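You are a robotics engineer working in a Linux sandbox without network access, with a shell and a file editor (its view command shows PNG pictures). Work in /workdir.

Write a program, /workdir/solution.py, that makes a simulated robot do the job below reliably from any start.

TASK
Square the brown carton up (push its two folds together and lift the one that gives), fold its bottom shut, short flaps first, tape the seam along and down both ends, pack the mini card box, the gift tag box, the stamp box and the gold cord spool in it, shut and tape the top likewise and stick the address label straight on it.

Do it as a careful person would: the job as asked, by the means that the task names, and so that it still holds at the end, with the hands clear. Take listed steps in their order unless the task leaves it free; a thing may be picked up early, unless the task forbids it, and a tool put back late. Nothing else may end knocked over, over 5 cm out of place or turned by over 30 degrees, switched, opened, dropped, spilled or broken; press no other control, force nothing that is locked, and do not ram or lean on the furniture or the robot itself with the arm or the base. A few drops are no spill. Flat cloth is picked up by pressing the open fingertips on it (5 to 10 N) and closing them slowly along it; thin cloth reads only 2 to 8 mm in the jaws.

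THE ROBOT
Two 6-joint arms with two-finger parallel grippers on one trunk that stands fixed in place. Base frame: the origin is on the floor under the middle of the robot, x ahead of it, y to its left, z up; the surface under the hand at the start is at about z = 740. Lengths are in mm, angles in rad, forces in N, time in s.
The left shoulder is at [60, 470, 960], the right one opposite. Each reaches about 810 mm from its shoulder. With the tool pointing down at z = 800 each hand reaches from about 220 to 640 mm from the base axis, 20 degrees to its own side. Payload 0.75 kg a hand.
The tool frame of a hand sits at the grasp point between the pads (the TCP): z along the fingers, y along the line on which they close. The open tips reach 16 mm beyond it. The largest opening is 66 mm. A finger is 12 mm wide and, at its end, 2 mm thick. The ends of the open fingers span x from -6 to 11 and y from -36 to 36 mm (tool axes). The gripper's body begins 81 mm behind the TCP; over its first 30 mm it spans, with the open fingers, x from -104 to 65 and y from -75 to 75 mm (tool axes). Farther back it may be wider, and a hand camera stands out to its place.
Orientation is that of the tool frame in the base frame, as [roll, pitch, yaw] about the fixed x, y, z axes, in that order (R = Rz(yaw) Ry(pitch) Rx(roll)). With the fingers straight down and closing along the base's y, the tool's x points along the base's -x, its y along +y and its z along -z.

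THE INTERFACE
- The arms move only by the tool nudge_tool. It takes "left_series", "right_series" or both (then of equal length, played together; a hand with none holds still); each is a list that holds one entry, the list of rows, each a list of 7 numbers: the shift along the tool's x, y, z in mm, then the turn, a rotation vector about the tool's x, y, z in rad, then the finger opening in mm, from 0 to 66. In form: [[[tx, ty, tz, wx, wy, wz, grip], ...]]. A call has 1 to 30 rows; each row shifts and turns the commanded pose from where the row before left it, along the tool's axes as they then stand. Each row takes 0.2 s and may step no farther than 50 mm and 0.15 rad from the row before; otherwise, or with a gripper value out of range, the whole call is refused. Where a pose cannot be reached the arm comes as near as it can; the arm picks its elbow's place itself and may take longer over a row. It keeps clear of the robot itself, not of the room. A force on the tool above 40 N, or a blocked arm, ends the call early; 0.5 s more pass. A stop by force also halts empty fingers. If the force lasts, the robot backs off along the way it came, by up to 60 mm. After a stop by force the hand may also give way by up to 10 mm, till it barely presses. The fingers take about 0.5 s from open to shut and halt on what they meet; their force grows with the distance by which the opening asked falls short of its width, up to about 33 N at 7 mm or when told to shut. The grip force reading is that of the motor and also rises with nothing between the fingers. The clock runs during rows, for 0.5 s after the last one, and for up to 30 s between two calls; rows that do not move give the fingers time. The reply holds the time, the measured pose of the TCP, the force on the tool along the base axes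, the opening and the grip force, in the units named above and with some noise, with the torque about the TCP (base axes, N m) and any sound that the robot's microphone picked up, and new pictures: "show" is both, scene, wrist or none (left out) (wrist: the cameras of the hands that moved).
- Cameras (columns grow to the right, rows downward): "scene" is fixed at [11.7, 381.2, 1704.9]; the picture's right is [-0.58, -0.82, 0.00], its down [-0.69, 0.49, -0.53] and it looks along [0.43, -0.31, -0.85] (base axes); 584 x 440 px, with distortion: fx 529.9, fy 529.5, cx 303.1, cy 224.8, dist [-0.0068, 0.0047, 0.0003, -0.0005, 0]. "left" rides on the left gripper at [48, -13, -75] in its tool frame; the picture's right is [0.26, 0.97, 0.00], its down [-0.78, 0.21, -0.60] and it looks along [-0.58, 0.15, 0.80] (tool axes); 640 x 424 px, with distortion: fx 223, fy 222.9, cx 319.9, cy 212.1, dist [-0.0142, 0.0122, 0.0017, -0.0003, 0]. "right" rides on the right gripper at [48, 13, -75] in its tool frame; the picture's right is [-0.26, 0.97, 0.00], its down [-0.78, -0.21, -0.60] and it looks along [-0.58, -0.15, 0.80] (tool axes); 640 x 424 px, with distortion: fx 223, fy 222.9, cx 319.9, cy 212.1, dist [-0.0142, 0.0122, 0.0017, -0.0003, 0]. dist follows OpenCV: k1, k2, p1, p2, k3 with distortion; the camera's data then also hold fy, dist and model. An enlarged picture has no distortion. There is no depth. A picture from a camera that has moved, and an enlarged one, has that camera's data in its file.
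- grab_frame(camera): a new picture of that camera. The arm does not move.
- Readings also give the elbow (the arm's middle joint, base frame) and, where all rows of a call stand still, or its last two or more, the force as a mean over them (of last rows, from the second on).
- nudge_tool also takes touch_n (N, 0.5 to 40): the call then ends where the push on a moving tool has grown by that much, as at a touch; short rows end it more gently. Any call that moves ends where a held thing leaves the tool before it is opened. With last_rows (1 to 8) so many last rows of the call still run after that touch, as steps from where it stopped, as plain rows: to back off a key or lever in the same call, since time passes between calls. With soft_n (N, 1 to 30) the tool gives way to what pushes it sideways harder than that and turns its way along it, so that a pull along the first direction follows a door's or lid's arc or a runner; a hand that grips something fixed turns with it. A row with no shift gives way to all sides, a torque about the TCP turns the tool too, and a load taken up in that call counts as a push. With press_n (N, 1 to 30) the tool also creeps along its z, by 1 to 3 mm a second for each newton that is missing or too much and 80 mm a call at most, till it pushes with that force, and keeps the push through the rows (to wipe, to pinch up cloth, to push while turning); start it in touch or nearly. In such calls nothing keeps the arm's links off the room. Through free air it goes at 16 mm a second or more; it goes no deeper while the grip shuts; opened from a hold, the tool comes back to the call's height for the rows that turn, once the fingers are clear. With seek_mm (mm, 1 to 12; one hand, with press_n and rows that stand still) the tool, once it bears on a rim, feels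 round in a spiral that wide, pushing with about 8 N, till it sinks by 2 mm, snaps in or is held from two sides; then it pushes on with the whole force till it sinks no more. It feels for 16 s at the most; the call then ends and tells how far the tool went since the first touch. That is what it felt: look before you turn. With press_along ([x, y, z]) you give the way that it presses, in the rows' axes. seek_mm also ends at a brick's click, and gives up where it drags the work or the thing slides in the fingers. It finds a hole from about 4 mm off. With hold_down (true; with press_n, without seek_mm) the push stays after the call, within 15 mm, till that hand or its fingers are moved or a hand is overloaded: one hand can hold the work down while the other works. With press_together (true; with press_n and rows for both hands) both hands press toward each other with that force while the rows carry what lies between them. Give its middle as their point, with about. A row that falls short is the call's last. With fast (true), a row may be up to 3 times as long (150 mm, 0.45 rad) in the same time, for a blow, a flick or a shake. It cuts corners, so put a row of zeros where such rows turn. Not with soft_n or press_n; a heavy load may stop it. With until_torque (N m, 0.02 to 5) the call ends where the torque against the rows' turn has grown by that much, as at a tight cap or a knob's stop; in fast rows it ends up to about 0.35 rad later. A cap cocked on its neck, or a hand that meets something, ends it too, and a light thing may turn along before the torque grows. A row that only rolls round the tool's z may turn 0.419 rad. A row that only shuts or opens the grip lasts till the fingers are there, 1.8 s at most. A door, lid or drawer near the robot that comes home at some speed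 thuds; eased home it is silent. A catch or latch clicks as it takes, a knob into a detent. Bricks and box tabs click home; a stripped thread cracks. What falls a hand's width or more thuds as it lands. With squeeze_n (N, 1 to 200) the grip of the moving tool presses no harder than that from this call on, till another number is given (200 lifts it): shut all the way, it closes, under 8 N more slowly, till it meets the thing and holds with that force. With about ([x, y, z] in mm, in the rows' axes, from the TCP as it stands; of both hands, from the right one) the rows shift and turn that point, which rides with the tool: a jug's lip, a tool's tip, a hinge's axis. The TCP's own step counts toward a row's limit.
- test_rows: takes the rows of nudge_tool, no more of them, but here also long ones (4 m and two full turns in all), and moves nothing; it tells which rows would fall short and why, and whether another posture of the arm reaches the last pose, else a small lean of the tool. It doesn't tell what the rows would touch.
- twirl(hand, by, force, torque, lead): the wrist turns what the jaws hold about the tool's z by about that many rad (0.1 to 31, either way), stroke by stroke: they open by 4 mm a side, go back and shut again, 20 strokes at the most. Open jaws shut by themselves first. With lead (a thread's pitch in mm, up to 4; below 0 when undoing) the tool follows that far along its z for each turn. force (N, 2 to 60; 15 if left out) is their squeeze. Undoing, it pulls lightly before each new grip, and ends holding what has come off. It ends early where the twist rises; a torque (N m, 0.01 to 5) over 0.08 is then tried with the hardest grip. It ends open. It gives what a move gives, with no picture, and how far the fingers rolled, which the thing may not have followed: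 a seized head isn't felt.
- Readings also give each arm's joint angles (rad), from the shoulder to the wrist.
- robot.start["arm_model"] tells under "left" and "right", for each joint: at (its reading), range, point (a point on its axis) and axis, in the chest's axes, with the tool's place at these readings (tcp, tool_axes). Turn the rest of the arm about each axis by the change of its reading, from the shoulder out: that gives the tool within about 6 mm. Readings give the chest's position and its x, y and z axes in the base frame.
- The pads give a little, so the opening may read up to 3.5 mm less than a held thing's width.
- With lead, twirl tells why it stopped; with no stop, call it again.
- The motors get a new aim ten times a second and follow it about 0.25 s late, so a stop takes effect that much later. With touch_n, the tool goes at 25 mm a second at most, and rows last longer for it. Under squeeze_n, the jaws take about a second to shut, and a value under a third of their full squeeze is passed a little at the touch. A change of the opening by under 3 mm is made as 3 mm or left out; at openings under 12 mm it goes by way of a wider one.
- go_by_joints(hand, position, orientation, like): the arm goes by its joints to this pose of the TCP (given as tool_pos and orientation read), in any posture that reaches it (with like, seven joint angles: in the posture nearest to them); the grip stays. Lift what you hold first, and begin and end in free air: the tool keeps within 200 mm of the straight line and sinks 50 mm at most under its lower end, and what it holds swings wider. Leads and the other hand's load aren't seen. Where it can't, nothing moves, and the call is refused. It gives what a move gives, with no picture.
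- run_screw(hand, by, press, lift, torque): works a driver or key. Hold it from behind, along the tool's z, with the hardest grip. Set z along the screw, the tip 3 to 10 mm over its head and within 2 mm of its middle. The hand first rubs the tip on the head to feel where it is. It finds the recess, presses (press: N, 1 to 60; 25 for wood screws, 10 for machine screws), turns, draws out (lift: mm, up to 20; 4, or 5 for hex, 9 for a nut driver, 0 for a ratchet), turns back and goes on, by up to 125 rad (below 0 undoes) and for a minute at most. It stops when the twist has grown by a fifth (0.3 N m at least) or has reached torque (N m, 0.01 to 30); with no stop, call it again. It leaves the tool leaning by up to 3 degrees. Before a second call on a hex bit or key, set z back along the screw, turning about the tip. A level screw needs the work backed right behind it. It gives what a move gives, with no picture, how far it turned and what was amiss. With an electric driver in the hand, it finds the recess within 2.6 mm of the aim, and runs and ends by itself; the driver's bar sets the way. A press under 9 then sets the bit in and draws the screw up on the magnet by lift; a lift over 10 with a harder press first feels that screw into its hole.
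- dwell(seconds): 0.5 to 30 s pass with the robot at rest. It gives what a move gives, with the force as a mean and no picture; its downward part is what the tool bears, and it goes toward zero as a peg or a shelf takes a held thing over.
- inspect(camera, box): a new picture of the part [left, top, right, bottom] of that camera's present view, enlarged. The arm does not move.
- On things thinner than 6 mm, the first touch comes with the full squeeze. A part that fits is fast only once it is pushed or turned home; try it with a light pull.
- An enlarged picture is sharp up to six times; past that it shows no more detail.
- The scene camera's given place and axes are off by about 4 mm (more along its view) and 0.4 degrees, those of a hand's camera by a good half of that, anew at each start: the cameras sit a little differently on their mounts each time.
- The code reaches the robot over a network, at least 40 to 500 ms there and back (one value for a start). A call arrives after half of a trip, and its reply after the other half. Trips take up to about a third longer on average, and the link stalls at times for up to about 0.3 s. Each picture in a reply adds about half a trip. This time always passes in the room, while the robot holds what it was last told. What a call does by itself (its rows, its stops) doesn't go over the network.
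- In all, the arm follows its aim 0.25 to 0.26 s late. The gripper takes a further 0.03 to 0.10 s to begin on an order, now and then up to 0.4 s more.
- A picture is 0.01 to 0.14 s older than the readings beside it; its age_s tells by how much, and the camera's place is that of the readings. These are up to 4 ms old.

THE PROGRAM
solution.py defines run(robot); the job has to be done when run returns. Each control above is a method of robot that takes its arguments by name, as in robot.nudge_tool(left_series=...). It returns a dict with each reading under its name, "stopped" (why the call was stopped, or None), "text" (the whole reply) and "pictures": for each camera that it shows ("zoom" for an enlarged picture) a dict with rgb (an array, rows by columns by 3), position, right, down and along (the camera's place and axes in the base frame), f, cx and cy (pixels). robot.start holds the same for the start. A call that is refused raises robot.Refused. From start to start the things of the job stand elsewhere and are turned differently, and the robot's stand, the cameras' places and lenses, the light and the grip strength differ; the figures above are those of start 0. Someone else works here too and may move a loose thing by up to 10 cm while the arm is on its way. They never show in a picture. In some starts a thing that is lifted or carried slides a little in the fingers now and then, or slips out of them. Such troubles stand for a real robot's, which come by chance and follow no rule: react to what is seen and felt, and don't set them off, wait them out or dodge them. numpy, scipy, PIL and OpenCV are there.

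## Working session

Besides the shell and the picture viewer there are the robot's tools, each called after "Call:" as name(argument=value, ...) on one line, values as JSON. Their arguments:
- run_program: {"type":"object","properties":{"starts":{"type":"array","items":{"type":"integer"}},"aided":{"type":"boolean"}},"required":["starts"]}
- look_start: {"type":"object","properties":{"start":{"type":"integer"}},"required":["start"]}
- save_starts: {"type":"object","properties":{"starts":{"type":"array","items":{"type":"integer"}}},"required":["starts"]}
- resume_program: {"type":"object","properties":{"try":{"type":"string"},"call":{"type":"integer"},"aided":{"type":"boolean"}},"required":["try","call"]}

Start 0 reads:
time_s: 0.0
left_tool_pos: [362.8, 467.9, 1015.9]
left_orientation: [-3.142, -0.019, -3.14]
left_ft_force: [-0.8, 0.3, 0.6]
left_moment: [0.05, 0.0, 0.01]
left_gripper_width: 66.1
left_gripper_force: 0.2
left_joint angles: [0.007, -0.161, 0.0, 1.899, 0.0, 1.422, 0.009]
left_elbow: [71.0, 469.9, 1266.1]
right_tool_pos: [286.1, 13.7, 975.5]
right_orientation: [-3.121, -0.011, -3.134]
right_ft_force: [1.4, 0.2, 0.6]
right_moment: [-0.02, -0.02, 0.01]
right_gripper_width: 66.1
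right_gripper_force: 0.1
right_joint angles: [1.133, 0.707, 0.0, 0.778, 0.002, 1.681, 1.126]
right_elbow: [162.1, -252.8, 1149.9]
chest position: [0.2, -0.0, 960.0]
chest axes: [[1.0, 0.0, 0.0], [0.0, 1.0, 0.0], [0.0, 0.0, 1.0]]
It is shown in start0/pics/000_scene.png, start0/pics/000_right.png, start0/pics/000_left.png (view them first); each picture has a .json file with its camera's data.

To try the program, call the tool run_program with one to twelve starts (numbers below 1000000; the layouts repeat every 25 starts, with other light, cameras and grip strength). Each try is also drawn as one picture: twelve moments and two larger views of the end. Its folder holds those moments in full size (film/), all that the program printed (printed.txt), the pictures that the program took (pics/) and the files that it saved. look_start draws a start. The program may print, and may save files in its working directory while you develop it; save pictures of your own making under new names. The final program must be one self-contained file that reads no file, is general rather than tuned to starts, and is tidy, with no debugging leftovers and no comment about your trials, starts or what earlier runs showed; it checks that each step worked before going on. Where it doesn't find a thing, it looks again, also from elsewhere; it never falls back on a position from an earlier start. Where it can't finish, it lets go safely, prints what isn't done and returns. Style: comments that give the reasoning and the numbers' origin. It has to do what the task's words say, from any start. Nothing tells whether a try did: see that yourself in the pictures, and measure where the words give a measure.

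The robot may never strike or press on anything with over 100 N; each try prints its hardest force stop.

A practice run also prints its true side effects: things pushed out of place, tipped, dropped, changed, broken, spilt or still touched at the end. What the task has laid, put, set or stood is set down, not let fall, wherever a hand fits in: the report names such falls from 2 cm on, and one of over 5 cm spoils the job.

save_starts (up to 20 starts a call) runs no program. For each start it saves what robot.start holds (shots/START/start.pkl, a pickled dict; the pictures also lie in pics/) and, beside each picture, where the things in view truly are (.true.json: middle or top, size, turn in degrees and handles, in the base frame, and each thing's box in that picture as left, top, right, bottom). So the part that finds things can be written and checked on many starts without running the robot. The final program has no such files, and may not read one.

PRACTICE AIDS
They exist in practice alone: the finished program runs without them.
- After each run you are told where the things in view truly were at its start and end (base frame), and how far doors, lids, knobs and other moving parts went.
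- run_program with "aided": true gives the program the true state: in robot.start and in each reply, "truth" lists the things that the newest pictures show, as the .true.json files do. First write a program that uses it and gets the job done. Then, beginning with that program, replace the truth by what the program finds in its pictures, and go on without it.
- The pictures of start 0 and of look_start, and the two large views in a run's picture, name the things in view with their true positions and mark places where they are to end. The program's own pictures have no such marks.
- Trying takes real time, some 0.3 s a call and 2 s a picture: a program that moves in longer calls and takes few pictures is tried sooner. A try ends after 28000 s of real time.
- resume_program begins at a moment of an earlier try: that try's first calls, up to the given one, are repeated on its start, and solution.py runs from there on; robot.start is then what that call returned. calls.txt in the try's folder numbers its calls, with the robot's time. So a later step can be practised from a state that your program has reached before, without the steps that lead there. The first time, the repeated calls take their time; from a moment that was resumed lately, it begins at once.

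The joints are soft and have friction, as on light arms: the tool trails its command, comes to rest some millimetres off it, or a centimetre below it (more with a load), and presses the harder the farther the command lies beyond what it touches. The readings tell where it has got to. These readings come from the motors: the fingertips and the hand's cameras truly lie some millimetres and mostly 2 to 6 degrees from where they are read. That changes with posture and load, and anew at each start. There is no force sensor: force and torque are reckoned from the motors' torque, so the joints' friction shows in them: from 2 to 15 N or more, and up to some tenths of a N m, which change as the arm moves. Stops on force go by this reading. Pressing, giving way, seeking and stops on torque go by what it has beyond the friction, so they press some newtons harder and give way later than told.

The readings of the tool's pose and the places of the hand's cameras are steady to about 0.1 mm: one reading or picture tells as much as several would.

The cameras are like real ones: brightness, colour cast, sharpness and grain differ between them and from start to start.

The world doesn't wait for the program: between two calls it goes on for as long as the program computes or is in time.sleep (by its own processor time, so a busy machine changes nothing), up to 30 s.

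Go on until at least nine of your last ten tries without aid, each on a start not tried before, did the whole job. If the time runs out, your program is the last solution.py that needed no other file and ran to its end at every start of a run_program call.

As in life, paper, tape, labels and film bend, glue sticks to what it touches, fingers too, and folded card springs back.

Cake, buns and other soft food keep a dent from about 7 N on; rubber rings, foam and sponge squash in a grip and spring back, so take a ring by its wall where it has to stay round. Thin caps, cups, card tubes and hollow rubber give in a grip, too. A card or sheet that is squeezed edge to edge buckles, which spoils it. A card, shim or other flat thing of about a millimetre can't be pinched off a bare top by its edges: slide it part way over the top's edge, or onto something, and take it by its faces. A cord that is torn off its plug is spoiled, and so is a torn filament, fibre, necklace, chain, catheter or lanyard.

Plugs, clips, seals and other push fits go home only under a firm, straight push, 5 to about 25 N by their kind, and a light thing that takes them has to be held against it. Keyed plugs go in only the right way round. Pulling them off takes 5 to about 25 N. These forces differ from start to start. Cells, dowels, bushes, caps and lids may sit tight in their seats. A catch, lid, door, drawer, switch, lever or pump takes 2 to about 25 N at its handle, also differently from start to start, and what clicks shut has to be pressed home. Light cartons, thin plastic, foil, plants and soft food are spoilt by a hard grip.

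```bash
cd /workdir; ls -laR . | head -60; nproc; free -g; python3 -c "import numpy, scipy, cv2, PIL; print(numpy.__version__, scipy.__version__, cv2.__version__, PIL.__version__)"; python3 --version
```

```text
.:
total 16
drwxr-xr-x  4 agent agent 4096 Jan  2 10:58 .
drwxr-xr-x 22 root  root  4096 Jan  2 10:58 ..
drwxr-xr-x  2 agent agent 4096 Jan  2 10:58 pics
drwxr-xr-x  3 agent agent 4096 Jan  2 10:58 start0

./pics:
total 8
drwxr-xr-x 2 agent agent 4096 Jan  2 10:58 .
drwxr-xr-x 4 agent agent 4096 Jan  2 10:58 ..

./start0:
total 12
drwxr-xr-x 3 agent agent 4096 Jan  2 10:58 .
drwxr-xr-x 4 agent agent 4096 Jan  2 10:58 ..
drwxr-xr-x 2 agent agent 4096 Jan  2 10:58 pics

./start0/pics:
total 1084
drwxr-xr-x 2 agent agent   4096 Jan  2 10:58 .
drwxr-xr-x 3 agent agent   4096 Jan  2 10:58 ..
-rw-r--r-- 1 agent agent    274 Jan  1  1970 000_left.json
-rw-r--r-- 1 agent agent 386541 Jan  1  1970 000_left.png
-rw-r--r-- 1 agent agent    275 Jan  1  1970 000_right.json
-rw-r--r-- 1 agent agent 329626 Jan  1  1970 000_right.png
-rw-r--r-- 1 agent agent    275 Jan  1  1970 000_scene.json
-rw-r--r-- 1 agent agent 367939 Jan  1  1970 000_scene.png
2
               total        used        free      shared  buff/cache   available
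Mem:               3           0           3           0           0           3
Swap:              0           0           0
2.3.5 1.16.1 4.12.0 12.3.0
Python 3.13.15
```

View /workdir/start0/pics/000_scene.png

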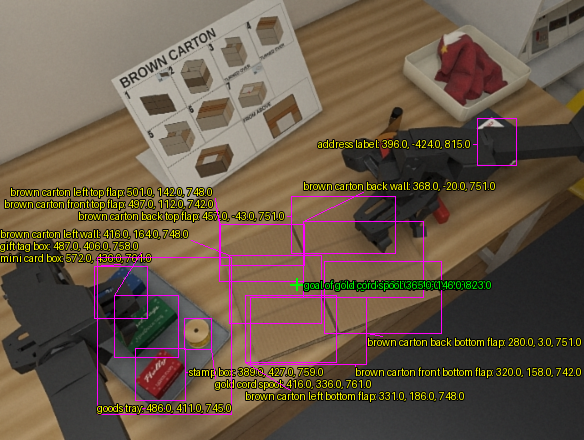

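View /workdir/start0/pics/000_right.png

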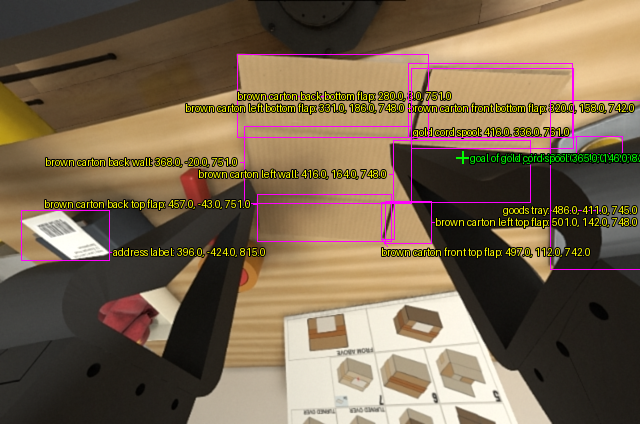

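View /workdir/start0/pics/000_left.png

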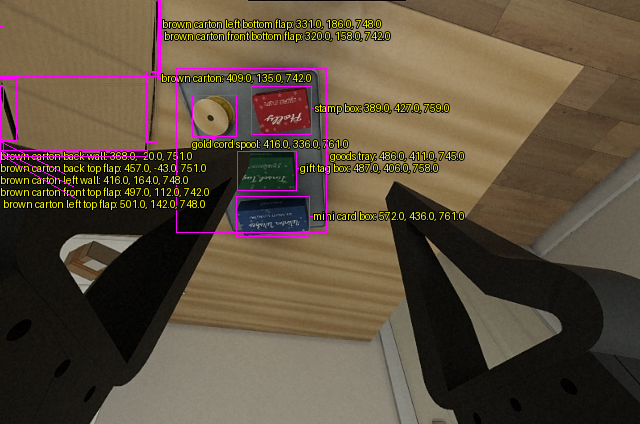

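Call:
save_starts(starts=[0,1,2,3,4,5,6,7,8,9,10,11,12,13,14,15,16,17,18,19])

```text
shots/0: start.pkl, pics/000_scene.true.json, pics/000_right.true.json, pics/000_left.true.json
shots/1: start.pkl, pics/000_scene.true.json, pics/000_right.true.json, pics/000_left.true.json
shots/2: start.pkl, pics/000_scene.true.json, pics/000_right.true.json, pics/000_left.true.json
shots/3: start.pkl, pics/000_scene.true.json, pics/000_right.true.json, pics/000_left.true.json
shots/4: start.pkl, pics/000_scene.true.json, pics/000_right.true.json, pics/000_left.true.json
shots/5: start.pkl, pics/000_scene.true.json, pics/000_right.true.json, pics/000_left.true.json
shots/6: start.pkl, pics/000_scene.true.json, pics/000_right.true.json, pics/000_left.true.json
shots/7: start.pkl, pics/000_scene.true.json, pics/000_right.true.json, pics/000_left.true.json
shots/8: start.pkl, pics/000_scene.true.json, pics/000_right.true.json, pics/000_left.true.json
shots/9: start.pkl, pics/000_scene.true.json, pics/000_right.true.json, pics/000_left.true.json
shots/10: start.pkl, pics/000_scene.true.json, pics/000_right.true.json, pics/000_left.true.json
shots/11: start.pkl, pics/000_scene.true.json, pics/000_right.true.json, pics/000_left.true.json
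shots/12: start.pkl, pics/000_scene.true.json, pics/000_right.true.json, pics/000_left.true.json
shots/13: start.pkl, pics/000_scene.true.json, pics/000_right.true.json, pics/000_left.true.json
shots/14: start.pkl, pics/000_scene.true.json, pics/000_right.true.json, pics/000_left.true.json
shots/15: start.pkl, pics/000_scene.true.json, pics/000_right.true.json, pics/000_left.true.json
shots/16: start.pkl, pics/000_scene.true.json, pics/000_right.true.json, pics/000_left.true.json
shots/17: start.pkl, pics/000_scene.true.json, pics/000_right.true.json, pics/000_left.true.json
shots/18: start.pkl, pics/000_scene.true.json, pics/000_right.true.json, pics/000_left.true.json
shots/19: start.pkl, pics/000_scene.true.json, pics/000_right.true.json, pics/000_left.true.json
```

```bash
cd /workdir; cat start0/pics/*.json
```

```text
{"position": [316.1, 454.9, 1092.7], "right": [-0.2575, 0.9663, 0.0046], "down": [0.7862, 0.2067, 0.5823], "along": [0.5617, 0.1536, -0.813], "f": 223.0, "cx": 319.9, "cy": 212.1, "fy": 222.9, "dist": [-0.0142, 0.0122, 0.0017, -0.0003, 0], "model": "radial", "age_s": 0.094}{"position": [240.5, 26.5, 1050.1], "right": [0.2498, 0.9681, -0.0233], "down": [0.7832, -0.1879, 0.5928], "along": [0.5694, -0.1664, -0.805], "f": 223.0, "cx": 319.9, "cy": 212.1, "fy": 222.9, "dist": [-0.0142, 0.0122, 0.0017, -0.0003, 0], "model": "radial", "age_s": 0.089}{"position": [11.7, 381.2, 1704.9], "right": [-0.5791, -0.8153, 0.0], "down": [-0.6911, 0.4909, -0.5304], "along": [0.4325, -0.3072, -0.8477], "f": 529.9, "cx": 303.1, "cy": 224.8, "fy": 529.5, "dist": [-0.0068, 0.0047, 0.0003, -0.0005, 0], "model": "radial", "age_s": 0.092}
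```

Call:
save_starts(starts=[20,21,22,23,24])

```text
shots/20: start.pkl, pics/000_scene.true.json, pics/000_right.true.json, pics/000_left.true.json
shots/21: start.pkl, pics/000_scene.true.json, pics/000_right.true.json, pics/000_left.true.json
shots/22: start.pkl, pics/000_scene.true.json, pics/000_right.true.json, pics/000_left.true.json
shots/23: start.pkl, pics/000_scene.true.json, pics/000_right.true.json, pics/000_left.true.json
shots/24: start.pkl, pics/000_scene.true.json, pics/000_right.true.json, pics/000_left.true.json
```

```bash
cd /workdir; ls -R shots/0; python3 -c "
import json,pickle
for c in ['scene','right','left']:
    d=json.load(open(f'shots/0/pics/000_{c}.true.json'))
    print(c, type(d))
    if isinstance(d,list):
        for t in d: print('  ',t)
    else: print(d)
s=pickle.load(open('shots/0/start.pkl','rb'))
for k,v in s.items():
    if k=='pictures':
        for c,p in v.items(): print(c,{a:(b if a!='rgb' else b.shape) for a,b in p.items()})
    else: print(k,':',v)
"
```

```text
shots/0:
pics
start.pkl

shots/0/pics:
000_left.json
000_left.png
000_left.true.json
000_right.json
000_right.png
000_right.true.json
000_scene.json
000_scene.png
000_scene.true.json
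scene <class 'dict'>
{'time_s': 0.0, 'things': [{'name': 'brown carton', 'centre': [409.0, 135.0, 742.0], 'size': [220.0, 101.0, 4.0], 'yaw': -105.0, 'tilt': 0, 'foot_top_z': [740.0, 743.0]}, {'name': 'mini card box', 'centre': [572.0, 436.0, 761.0], 'size': [120.0, 56.0, 34.0], 'yaw': -72.0, 'tilt': 0, 'foot_top_z': [744.0, 778.0], 'box': [94, 266, 147, 318]}, {'name': 'brown carton inside', 'top': [365.0, 146.0, 823.0], 'size': [208.0, 148.0], 'yaw': -105.0}, {'name': 'gift tag box', 'centre': [487.0, 406.0, 758.0], 'size': [104.0, 54.0, 28.0], 'yaw': -77.0, 'tilt': 0, 'foot_top_z': [744.0, 772.0], 'box': [114, 295, 178, 357]}, {'name': 'stamp box', 'centre': [389.0, 427.0, 759.0], 'size': [70.0, 48.0, 30.0], 'yaw': -70.0, 'tilt': 0, 'foot_top_z': [744.0, 774.0], 'box': [135, 348, 185, 400]}, {'name': 'gold cord spool', 'centre': [416.0, 336.0, 761.0], 'size': [46.0, 46.0, 34.0], 'yaw': 106.0, 'tilt': 0, 'foot_top_z': [744.0, 778.0], 'box': [184, 318, 211, 349]}, {'name': 'address label', 'centre': [396.0, -424.0, 815.0], 'size': [76.0, 114.0, 0.0], 'yaw': -85.0, 'tilt': 0, 'foot_top_z': [814.0, 816.0], 'box': [477, 118, 516, 165]}, {'name': 'brown carton back bottom flap', 'centre': [280.0, 3.0, 751.0], 'handles': [[240.0, -23.0, 751.0]], 'moves': 'turns', 'axis': [-0.25, -0.97, 0.0], 'pivot': [319.0, -7.0, 751.0], 'now': 0.0, 'shut_open': [90.0, 0.0], 'box': [324, 261, 441, 333]}, {'name': 'brown carton back wall', 'centre': [368.0, -20.0, 751.0], 'moves': 'turns', 'axis': [-0.97, 0.25, 0.0], 'pivot': [341.0, -126.0, 749.0], 'now': 178.0, 'shut_open': [90.0, 0.0], 'box': [303, 221, 423, 297]}, {'name': 'brown carton front bottom flap', 'centre': [320.0, 158.0, 742.0], 'handles': [[298.0, 201.0, 742.0]], 'moves': 'turns', 'axis': [0.25, 0.97, 0.0], 'pivot': [360.0, 148.0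, 742.0], 'now': 0.0, 'shut_open': [90.0, 0.0], 'box': [250, 297, 366, 364]}, {'name': 'brown carton back top flap', 'centre': [457.0, -43.0, 751.0], 'handles': [[488.0, -51.0, 751.0]], 'moves': 'turns', 'axis': [0.25, 0.97, 0.0], 'pivot': [418.0, -32.0, 751.0], 'now': 0.0, 'shut_open': [90.0, 0.0], 'box': [291, 196, 395, 253]}, {'name': 'brown carton left bottom flap', 'centre': [331.0, 186.0, 748.0], 'handles': [[294.0, 169.0, 749.0]], 'moves': 'turns', 'axis': [-0.25, -0.97, 0.03], 'pivot': [371.0, 176.0, 748.0], 'now': 0.0, 'shut_open': [90.0, 0.0], 'box': [245, 295, 336, 362]}, {'name': 'goods tray', 'centre': [486.0, 411.0, 745.0], 'size': [190.0, 270.0, 10.0], 'yaw': -74.0, 'tilt': 0, 'foot_top_z': [740.0, 750.0], 'box': [97, 257, 231, 414]}, {'name': 'brown carton left wall', 'centre': [416.0, 164.0, 748.0], 'moves': 'turns', 'axis': [-0.97, 0.25, 0.0], 'pivot': [396.0, 87.0, 749.0], 'now': 2.0, 'shut_open': [90.0, 0.0], 'box': [229, 255, 321, 323]}, {'name': 'brown carton front top flap', 'centre': [497.0, 112.0, 742.0], 'handles': [[528.0, 104.0, 742.0]], 'moves': 'turns', 'axis': [-0.25, -0.97, 0.0], 'pivot': [458.0, 122.0, 742.0], 'now': 0.0, 'shut_open': [90.0, 0.0], 'box': [220, 224, 304, 265]}, {'name': 'brown carton left top flap', 'centre': [501.0, 142.0, 748.0], 'handles': [[532.0, 134.0, 748.0]], 'moves': 'turns', 'axis': [0.25, 0.97, -0.03], 'pivot': [461.0, 153.0, 748.0], 'now': 0.0, 'shut_open': [90.0, 0.0], 'box': [219, 224, 303, 281]}]}
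right <class 'dict'>
{'time_s': 0.0, 'things': [{'name': 'brown carton', 'centre': [409.0, 135.0, 742.0], 'size': [220.0, 101.0, 4.0], 'yaw': -105.0, 'tilt': 0, 'foot_top_z': [740.0, 743.0]}, {'name': 'mini card box', 'centre': [572.0, 436.0, 761.0], 'size': [120.0, 56.0, 34.0], 'yaw': -72.0, 'tilt': 0, 'foot_top_z': [744.0, 778.0]}, {'name': 'brown carton inside', 'top': [365.0, 146.0, 823.0], 'size': [208.0, 148.0], 'yaw': -105.0}, {'name': 'gift tag box', 'centre': [487.0, 406.0, 758.0], 'size': [104.0, 54.0, 28.0], 'yaw': -77.0, 'tilt': 0, 'foot_top_z': [744.0, 772.0]}, {'name': 'stamp box', 'centre': [389.0, 427.0, 759.0], 'size': [70.0, 48.0, 30.0], 'yaw': -70.0, 'tilt': 0, 'foot_top_z': [744.0, 774.0]}, {'name': 'gold cord spool', 'centre': [416.0, 336.0, 761.0], 'size': [46.0, 46.0, 34.0], 'yaw': 106.0, 'tilt': 0, 'foot_top_z': [744.0, 778.0], 'box': [576, 136, 622, 153]}, {'name': 'address label', 'centre': [396.0, -424.0, 815.0], 'size': [76.0, 114.0, 0.0], 'yaw': -85.0, 'tilt': 0, 'foot_top_z': [814.0, 816.0], 'box': [21, 210, 109, 260]}, {'name': 'brown carton back bottom flap', 'centre': [280.0, 3.0, 751.0], 'handles': [[240.0, -23.0, 751.0]], 'moves': 'turns', 'axis': [-0.25, -0.97, 0.0], 'pivot': [319.0, -7.0, 751.0], 'now': 0.0, 'shut_open': [90.0, 0.0], 'box': [237, 54, 428, 137]}, {'name': 'brown carton back wall', 'centre': [368.0, -20.0, 751.0], 'moves': 'turns', 'axis': [-0.97, 0.25, 0.0], 'pivot': [341.0, -126.0, 749.0], 'now': 178.0, 'shut_open': [90.0, 0.0], 'box': [244, 126, 411, 203]}, {'name': 'brown carton front bottom flap', 'centre': [320.0, 158.0, 742.0], 'handles': [[298.0, 201.0, 742.0]], 'moves': 'turns', 'axis': [0.25, 0.97, 0.0], 'pivot': [360.0, 148.0, 742.0], 'now': 0.0, 'shut_open': [90.0, 0.0], 'box': [408, 63, 572, 137]}, {'name':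 'brown carton back top flap', 'centre': [457.0, -43.0, 751.0], 'handles': [[488.0, -51.0, 751.0]], 'moves': 'turns', 'axis': [0.25, 0.97, 0.0], 'pivot': [418.0, -32.0, 751.0], 'now': 0.0, 'shut_open': [90.0, 0.0], 'box': [257, 194, 391, 241]}, {'name': 'brown carton left bottom flap', 'centre': [331.0, 186.0, 748.0], 'handles': [[294.0, 169.0, 749.0]], 'moves': 'turns', 'axis': [-0.25, -0.97, 0.03], 'pivot': [371.0, 176.0, 748.0], 'now': 0.0, 'shut_open': [90.0, 0.0], 'box': [411, 68, 573, 148]}, {'name': 'goods tray', 'centre': [486.0, 411.0, 745.0], 'size': [190.0, 270.0, 10.0], 'yaw': -74.0, 'tilt': 0, 'foot_top_z': [740.0, 750.0], 'box': [550, 100, 654, 269]}, {'name': 'brown carton left wall', 'centre': [416.0, 164.0, 748.0], 'moves': 'turns', 'axis': [-0.97, 0.25, 0.0], 'pivot': [396.0, 87.0, 749.0], 'now': 2.0, 'shut_open': [90.0, 0.0], 'box': [393, 140, 530, 202]}, {'name': 'brown carton front top flap', 'centre': [497.0, 112.0, 742.0], 'handles': [[528.0, 104.0, 742.0]], 'moves': 'turns', 'axis': [-0.25, -0.97, 0.0], 'pivot': [458.0, 122.0, 742.0], 'now': 0.0, 'shut_open': [90.0, 0.0], 'box': [381, 202, 394, 239]}, {'name': 'brown carton left top flap', 'centre': [501.0, 142.0, 748.0], 'handles': [[532.0, 134.0, 748.0]], 'moves': 'turns', 'axis': [0.25, 0.97, -0.03], 'pivot': [461.0, 153.0, 748.0], 'now': 0.0, 'shut_open': [90.0, 0.0], 'box': [385, 201, 431, 243]}]}
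left <class 'dict'>
{'time_s': 0.0, 'things': [{'name': 'brown carton', 'centre': [409.0, 135.0, 742.0], 'size': [220.0, 101.0, 4.0], 'yaw': -105.0, 'tilt': 0, 'foot_top_z': [740.0, 743.0], 'box': [146, 71, 157, 142]}, {'name': 'mini card box', 'centre': [572.0, 436.0, 761.0], 'size': [120.0, 56.0, 34.0], 'yaw': -72.0, 'tilt': 0, 'foot_top_z': [744.0, 778.0], 'box': [236, 196, 309, 236]}, {'name': 'brown carton inside', 'top': [365.0, 146.0, 823.0], 'size': [208.0, 148.0], 'yaw': -105.0}, {'name': 'gift tag box', 'centre': [487.0, 406.0, 758.0], 'size': [104.0, 54.0, 28.0], 'yaw': -77.0, 'tilt': 0, 'foot_top_z': [744.0, 772.0], 'box': [237, 151, 296, 190]}, {'name': 'stamp box', 'centre': [389.0, 427.0, 759.0], 'size': [70.0, 48.0, 30.0], 'yaw': -70.0, 'tilt': 0, 'foot_top_z': [744.0, 774.0], 'box': [251, 86, 311, 134]}, {'name': 'gold cord spool', 'centre': [416.0, 336.0, 761.0], 'size': [46.0, 46.0, 34.0], 'yaw': 106.0, 'tilt': 0, 'foot_top_z': [744.0, 778.0], 'box': [192, 95, 236, 136]}, {'name': 'address label', 'centre': [396.0, -424.0, 815.0], 'size': [76.0, 114.0, 0.0], 'yaw': -85.0, 'tilt': 0, 'foot_top_z': [814.0, 816.0]}, {'name': 'brown carton back bottom flap', 'centre': [280.0, 3.0, 751.0], 'handles': [[240.0, -23.0, 751.0]], 'moves': 'turns', 'axis': [-0.25, -0.97, 0.0], 'pivot': [319.0, -7.0, 751.0], 'now': 0.0, 'shut_open': [90.0, 0.0]}, {'name': 'brown carton back wall', 'centre': [368.0, -20.0, 751.0], 'moves': 'turns', 'axis': [-0.97, 0.25, 0.0], 'pivot': [341.0, -126.0, 749.0], 'now': 178.0, 'shut_open': [90.0, 0.0], 'box': [-20, 26, 3, 86]}, {'name': 'brown carton front bottom flap', 'centre': [320.0, 158.0, 742.0], 'handles': [[298.0, 201.0, 742.0]], 'moves': 'turns', 'axis': [0.25, 0.97, 0.0], 'pivot': [360.0, 148.0, 742.0], 'now': 0.0, 'shut_open':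 [90.0, 0.0], 'box': [151, -2, 160, 72]}, {'name': 'brown carton back top flap', 'centre': [457.0, -43.0, 751.0], 'handles': [[488.0, -51.0, 751.0]], 'moves': 'turns', 'axis': [0.25, 0.97, 0.0], 'pivot': [418.0, -32.0, 751.0], 'now': 0.0, 'shut_open': [90.0, 0.0], 'box': [-16, 78, 16, 140]}, {'name': 'brown carton left bottom flap', 'centre': [331.0, 186.0, 748.0], 'handles': [[294.0, 169.0, 749.0]], 'moves': 'turns', 'axis': [-0.25, -0.97, 0.03], 'pivot': [371.0, 176.0, 748.0], 'now': 0.0, 'shut_open': [90.0, 0.0], 'box': [-25, -14, 158, 76]}, {'name': 'goods tray', 'centre': [486.0, 411.0, 745.0], 'size': [190.0, 270.0, 10.0], 'yaw': -74.0, 'tilt': 0, 'foot_top_z': [740.0, 750.0], 'box': [176, 68, 326, 232]}, {'name': 'brown carton left wall', 'centre': [416.0, 164.0, 748.0], 'moves': 'turns', 'axis': [-0.97, 0.25, 0.0], 'pivot': [396.0, 87.0, 749.0], 'now': 2.0, 'shut_open': [90.0, 0.0], 'box': [-25, -12, 155, 141]}, {'name': 'brown carton front top flap', 'centre': [497.0, 112.0, 742.0], 'handles': [[528.0, 104.0, 742.0]], 'moves': 'turns', 'axis': [-0.25, -0.97, 0.0], 'pivot': [458.0, 122.0, 742.0], 'now': 0.0, 'shut_open': [90.0, 0.0], 'box': [0, 85, 147, 150]}, {'name': 'brown carton left top flap', 'centre': [501.0, 142.0, 748.0], 'handles': [[532.0, 134.0, 748.0]], 'moves': 'turns', 'axis': [0.25, 0.97, -0.03], 'pivot': [461.0, 153.0, 748.0], 'now': 0.0, 'shut_open': [90.0, 0.0], 'box': [3, 83, 147, 156]}]}
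stopped : None
text : time_s: 0.0
left_tool_pos: [362.8, 467.9, 1015.9]
left_orientation: [-3.142, -0.019, -3.14]
left_ft_force: [-0.8, 0.3, 0.6]
left_moment: [0.05, 0.0, 0.01]
left_gripper_width: 66.1
left_gripper_force: 0.2
left_joint angles: [0.007, -0.161, 0.0, 1.899, 0.0, 1.422, 0.009]
left_elbow: [71.0, 469.9, 1266.1]
right_tool_pos: [286.1, 13.7, 975.5]
right_orientation: [-3.121, -0.011, -3.134]
right_ft_force: [1.4, 0.2, 0.6]
right_moment: [-0.02, -0.02, 0.01]
right_gripper_width: 66.1
right_gripper_force: 0.1
right_joint angles: [1.133, 0.707, 0.0, 0.778, 0.002, 1.681, 1.126]
right_elbow: [162.1, -252.8, 1149.9]
chest position: [0.2, -0.0, 960.0]
chest axes: [[1.0, 0.0, 0.0], [0.0, 1.0, 0.0], [0.0, 0.0, 1.0]]
time_s : 0.0
left_tool_pos : [362.8, 467.9, 1015.9]
left_orientation : [-3.142, -0.019, -3.14]
left_ft_force : [-0.8, 0.3, 0.6]
left_moment : [0.05, 0.0, 0.01]
left_gripper_width : 66.1
left_gripper_force : 0.2
left_joint angles : [0.007, -0.161, 0.0, 1.899, 0.0, 1.422, 0.009]
left_elbow : [71.0, 469.9, 1266.1]
right_tool_pos : [286.1, 13.7, 975.5]
right_orientation : [-3.121, -0.011, -3.134]
right_ft_force : [1.4, 0.2, 0.6]
right_moment : [-0.02, -0.02, 0.01]
right_gripper_width : 66.1
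right_gripper_force : 0.1
right_joint angles : [1.133, 0.707, 0.0, 0.778, 0.002, 1.681, 1.126]
right_elbow : [162.1, -252.8, 1149.9]
chest position : [0.2, -0.0, 960.0]
chest axes : [[1.0, 0.0, 0.0], [0.0, 1.0, 0.0], [0.0, 0.0, 1.0]]
scene {'position': array([  11.7,  381.2, 1704.9]), 'right': array([-0.5791, -0.8153,  0.    ]), 'down': array([-0.6911,  0.4909, -0.5304]), 'along': array([ 0.4325, -0.3072, -0.8477]), 'f': 529.9, 'cx': 303.1, 'cy': 224.8, 'fy': 529.5, 'dist': array([-0.0068,  0.0047,  0.0003, -0.0005,  0.    ]), 'model': 'radial', 'age_s': 0.092, 'rgb': (440, 584, 3)}
right {'position': array([ 240.5,   26.5, 1050.1]), 'right': array([ 0.2498,  0.9681, -0.0233]), 'down': array([ 0.7832, -0.1879,  0.5928]), 'along': array([ 0.5694, -0.1664, -0.805 ]), 'f': 223.0, 'cx': 319.9, 'cy': 212.1, 'fy': 222.9, 'dist': array([-0.0142,  0.0122,  0.0017, -0.0003,  0.    ]), 'model': 'radial', 'age_s': 0.089, 'rgb': (424, 640, 3)}
left {'position': array([ 316.1,  454.9, 1092.7]), 'right': array([-0.2575,  0.9663,  0.0046]), 'down': array([0.7862, 0.2067, 0.5823]), 'along': array([ 0.5617,  0.1536, -0.813 ]), 'f': 223.0, 'cx': 319.9, 'cy': 212.1, 'fy': 222.9, 'dist': array([-0.0142,  0.0122,  0.0017, -0.0003,  0.    ]), 'model': 'radial', 'age_s': 0.094, 'rgb': (424, 640, 3)}
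arm_model : {'left': {'at': [0.00698, -0.16022, 0.0, 1.89822, -0.00017, 1.42314, 0.00838], 'range': [[-3.05433, 3.05433], [-1.81514, 1.22173], [0.0, 0.0], [0.03491, 3.10669], [-3.05433, 3.05433], [-1.8326, 2.19911], [-3.05433, 3.05433]], 'point': [[60.0, 470.0, -48.0], [60.0, 470.0, 0.0], [60.0, 470.0, 0.0], [70.9, 469.9, 305.7], [268.1, 468.5, 272.4], [366.7, 467.8, 255.7], [364.7, 467.9, 151.0]], 'axis': [[0.0, 0.0, -1.0], [0.007, 1.0, 0.0], [0.0, 0.0, 0.0], [0.007, 1.0, 0.0], [-0.986, 0.0069, 0.1665], [0.007, 1.0, 0.0001], [0.0197, -0.0003, 0.9998]], 'slides': [False, False, False, False, False, False, False], 'tcp': [362.9, 467.9, 56.0], 'tool_axes': [[-0.9998, -0.0022, 0.0189], [-0.0022, 1.0, 0.0003], [-0.0189, 0.0003, -0.9998]]}, 'right': {'at': [1.13342, 0.70633, 0.0, 0.77877, 0.00122, 1.68058, 1.12591], 'range': [[-3.05433, 3.05433], [-1.81514, 1.22173], [0.0, 0.0], [0.03491, 3.10669], [-3.05433, 3.05433], [-1.8326, 2.19911], [-3.05433, 3.05433]], 'point': [[60.0, -470.0, -48.1], [60.0, -470.0, 0.0], [60.0, -470.0, 0.0], [161.7, -252.6, 189.6], [246.1, -72.1, 206.7], [288.2, 18.2, 215.2], [287.1, 16.0, 110.5]], 'axis': [[0.0, 0.0, 1.0], [-0.9059, 0.4235, 0.0], [0.0, 0.0, 0.0], [-0.9059, 0.4235, 0.0], [0.422, 0.9026, 0.0856], [-0.9059, 0.4234, 0.0012], [-0.0113, -0.0213, -0.9997]], 'slides': [False, False, False, False, False, False, False], 'tcp': [286.1, 13.9, 15.6], 'tool_axes': [[-0.9999, -0.0067, 0.0106], [-0.0069, 0.9998, -0.0212], [-0.0105, -0.0213, -0.9997]]}}
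```

```bash
cd /workdir; mkdir -p v; python3 -c "
import pickle, numpy as np, cv2
ims=[]
for s in range(25):
    d=pickle.load(open(f'shots/{s}/start.pkl','rb'))
    im=d['pictures']['scene']['rgb'].copy()
    print(s, im.shape, d['pictures']['scene']['position'], d['pictures']['scene']['along'], d['pictures']['scene']['f'], d['chest position'], d['chest axes'][0], d['left_tool_pos'], d['right_tool_pos'])
    im=cv2.resize(im,(584,440))
    cv2.putText(im,str(s),(5,25),0,0.9,(255,255,0),2)
    ims.append(im)
for k in range(0,25,9):
    g=ims[k:k+9]
    while len(g)<9: g.append(np.zeros_like(ims[0]))
    m=np.vstack([np.hstack(g[i*3:i*3+3]) for i in range(3)])
    cv2.imwrite(f'v/m{k}.png',m[:,:,::-1])
d=pickle.load(open('shots/0/start.pkl','rb'))
cv2.imwrite('v/s0.png',cv2.resize(d['pictures']['scene']['rgb'],None,fx=2.5,fy=2.5,interpolation=cv2.INTER_CUBIC)[:,:,::-1])
"
```

```text
0 (440, 584, 3) [  11.7  381.2 1704.9] [ 0.4325 -0.3072 -0.8477] 529.9 [0.2, -0.0, 960.0] [1.0, 0.0, 0.0] [362.8, 467.9, 1015.9] [286.1, 13.7, 975.5]
1 (440, 584, 3) [ 142.6  517.1 1673.7] [ 0.249  -0.4137 -0.8757] 469.3 [0.0, 0.2, 960.0] [1.0, 0.0, 0.0] [325.7, 331.6, 990.3] [286.6, -16.2, 946.4]
2 (440, 584, 3) [ 310.   718.7 1387.2] [ 0.0971 -0.7661 -0.6353] 507.7 [0.0, 0.1, 959.8] [1.0, 0.0, 0.0] [268.0, 109.4, 1060.4] [334.9, -110.1, 990.6]
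3 (440, 584, 3) [ 160.7 -950.3 2305.7] [ 0.1806  0.5077 -0.8424] 603.8 [0.1, 0.1, 960.0] [1.0, 0.0004, 0.0] [314.4, 277.1, 1071.0] [286.2, -33.3, 1059.1]
4 (440, 584, 3) [  25.   563.3 1609.2] [ 0.3477 -0.4419 -0.8269] 467.8 [-0.0, 0.0, 960.0] [1.0, 0.0, 0.0] [336.0, 403.6, 988.1] [286.9, 9.5, 1041.9]
5 (440, 584, 3) [ 458.9 -711.2 1623.2] [ 0.0406  0.5774 -0.8154] 385.8 [-0.1, 0.1, 960.0] [1.0, 0.0, 0.0] [351.2, 226.8, 1054.6] [280.6, -67.1, 1069.2]
6 (440, 584, 3) [ 486.2  929.7 1397.2] [-0.0311 -0.7612 -0.6478] 461.3 [0.1, 0.0, 960.0] [1.0, 0.0, 0.0] [371.7, 434.1, 981.5] [285.0, 27.4, 983.1]
7 (440, 584, 3) [ 390.7 -723.3 1672.1] [ 0.1074  0.6218 -0.7758] 451.9 [-0.1, 0.0, 960.2] [1.0, 0.0, 0.0] [334.1, 326.0, 1019.1] [396.9, -598.3, 937.1]
8 (440, 584, 3) [  47.6 1049.1 1598.2] [ 0.2683 -0.7285 -0.6303] 603.8 [-0.0, -0.0, 960.0] [1.0, 0.0, 0.0] [343.3, 342.5, 977.8] [287.1, 3.0, 1040.6]
9 (440, 584, 3) [-421.2  679.5 1586.7] [ 0.6564 -0.499  -0.5658] 603.8 [0.1, -0.0, 959.9] [1.0, 0.0, 0.0] [383.9, 385.3, 1016.4] [348.6, -39.1, 1004.6]
10 (440, 584, 3) [ 158.5 -770.7 1950.7] [ 0.2079  0.5066 -0.8367] 594.7 [0.2, -0.2, 960.0] [1.0, 0.0, 0.0] [421.8, 333.4, 982.5] [344.3, -71.2, 1005.6]
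11 (440, 584, 3) [ 354.   683.4 1413.6] [ 0.1196 -0.7102 -0.6938] 517.3 [-0.1, 0.1, 960.2] [1.0, 0.0, 0.0] [377.2, 177.9, 998.2] [341.3, -88.8, 1024.7]
12 (440, 584, 3) [ 187.1  962.4 1591.6] [ 0.2508 -0.7286 -0.6374] 603.8 [-0.1, 0.1, 960.0] [1.0, 0.0, 0.0] [447.9, 355.7, 1003.9] [340.5, -88.3, 1012.4]
13 (440, 584, 3) [  58.7 1065.2 1673.5] [ 0.3031 -0.6675 -0.6801] 603.8 [-0.1, -0.1, 959.9] [1.0, 0.0, 0.0] [413.1, 428.2, 979.0] [286.9, 6.8, 1029.7]
14 (440, 584, 3) [ 341.6 -838.7 1499.3] [ 0.1239  0.693  -0.7102] 417.8 [-0.1, 0.1, 960.0] [1.0, 0.0004, 0.0] [386.5, 226.7, 985.4] [335.2, -110.4, 1028.4]
15 (440, 584, 3) [-274.8 -509.3 1489.9] [ 0.6557  0.4746 -0.5872] 391.9 [-0.0, 0.1, 959.9] [1.0, 0.0, 0.0] [366.8, 430.9, 1072.5] [409.3, -559.4, 937.6]
16 (440, 584, 3) [ 300.7 -759.3 1595.5] [ 0.1599  0.5804 -0.7985] 446.3 [0.1, -0.0, 959.9] [1.0, 0.0004, 0.0] [392.2, 243.3, 1018.0] [347.1, -55.6, 1007.1]
17 (440, 584, 3) [ 197.4 1468.9 1900.1] [ 0.186  -0.7466 -0.6387] 603.8 [0.1, 0.2, 959.9] [1.0, 0.0004, 0.0] [360.2, 443.9, 1059.1] [283.9, 29.0, 945.9]
18 (440, 584, 3) [ 247.9 -530.7 1693.3] [ 0.1389  0.5005 -0.8545] 385.9 [0.0, 0.2, 959.9] [1.0, 0.0, 0.0] [334.8, 387.9, 1075.1] [285.5, 10.2, 945.9]
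19 (440, 584, 3) [ 299.   523.1 2139.2] [ 0.1582 -0.2647 -0.9513] 563.8 [0.1, 0.0, 960.0] [1.0, 0.0, 0.0] [356.8, 351.5, 1010.5] [287.0, -10.1, 1042.7]
20 (440, 584, 3) [ 151.8 -751.4 1555.1] [ 0.2071  0.631  -0.7476] 428.1 [0.2, -0.0, 959.9] [1.0, 0.0, 0.0] [348.4, 231.7, 1070.1] [344.1, -72.6, 1024.4]
21 (440, 584, 3) [-347.1 -885.2 1601.9] [ 0.5152  0.6381 -0.5722] 603.8 [-0.0, -0.0, 960.0] [1.0, 0.0, 0.0] [374.0, 316.3, 1022.4] [284.0, -46.9, 1047.2]
22 (440, 584, 3) [ 189.3 -882.9 1838.2] [ 0.1893  0.6447 -0.7407] 576.2 [0.1, 0.2, 960.0] [1.0, 0.0004, 0.0] [435.1, 387.1, 1069.3] [286.1, -10.7, 946.7]
23 (440, 584, 3) [  20.9 -947.  1849.8] [ 0.2799  0.6309 -0.7236] 595.1 [-0.1, 0.2, 959.9] [1.0, 0.0, 0.0] [328.7, 312.1, 1057.5] [396.5, -600.4, 936.5]
24 (440, 584, 3) [ 365.3 -808.7 1889. ] [ 0.0992  0.6057 -0.7895] 551.3 [-0.1, 0.0, 959.9] [1.0, 0.0004, 0.0] [292.8, 425.9, 1025.1] [286.8, 2.4, 996.5]
```

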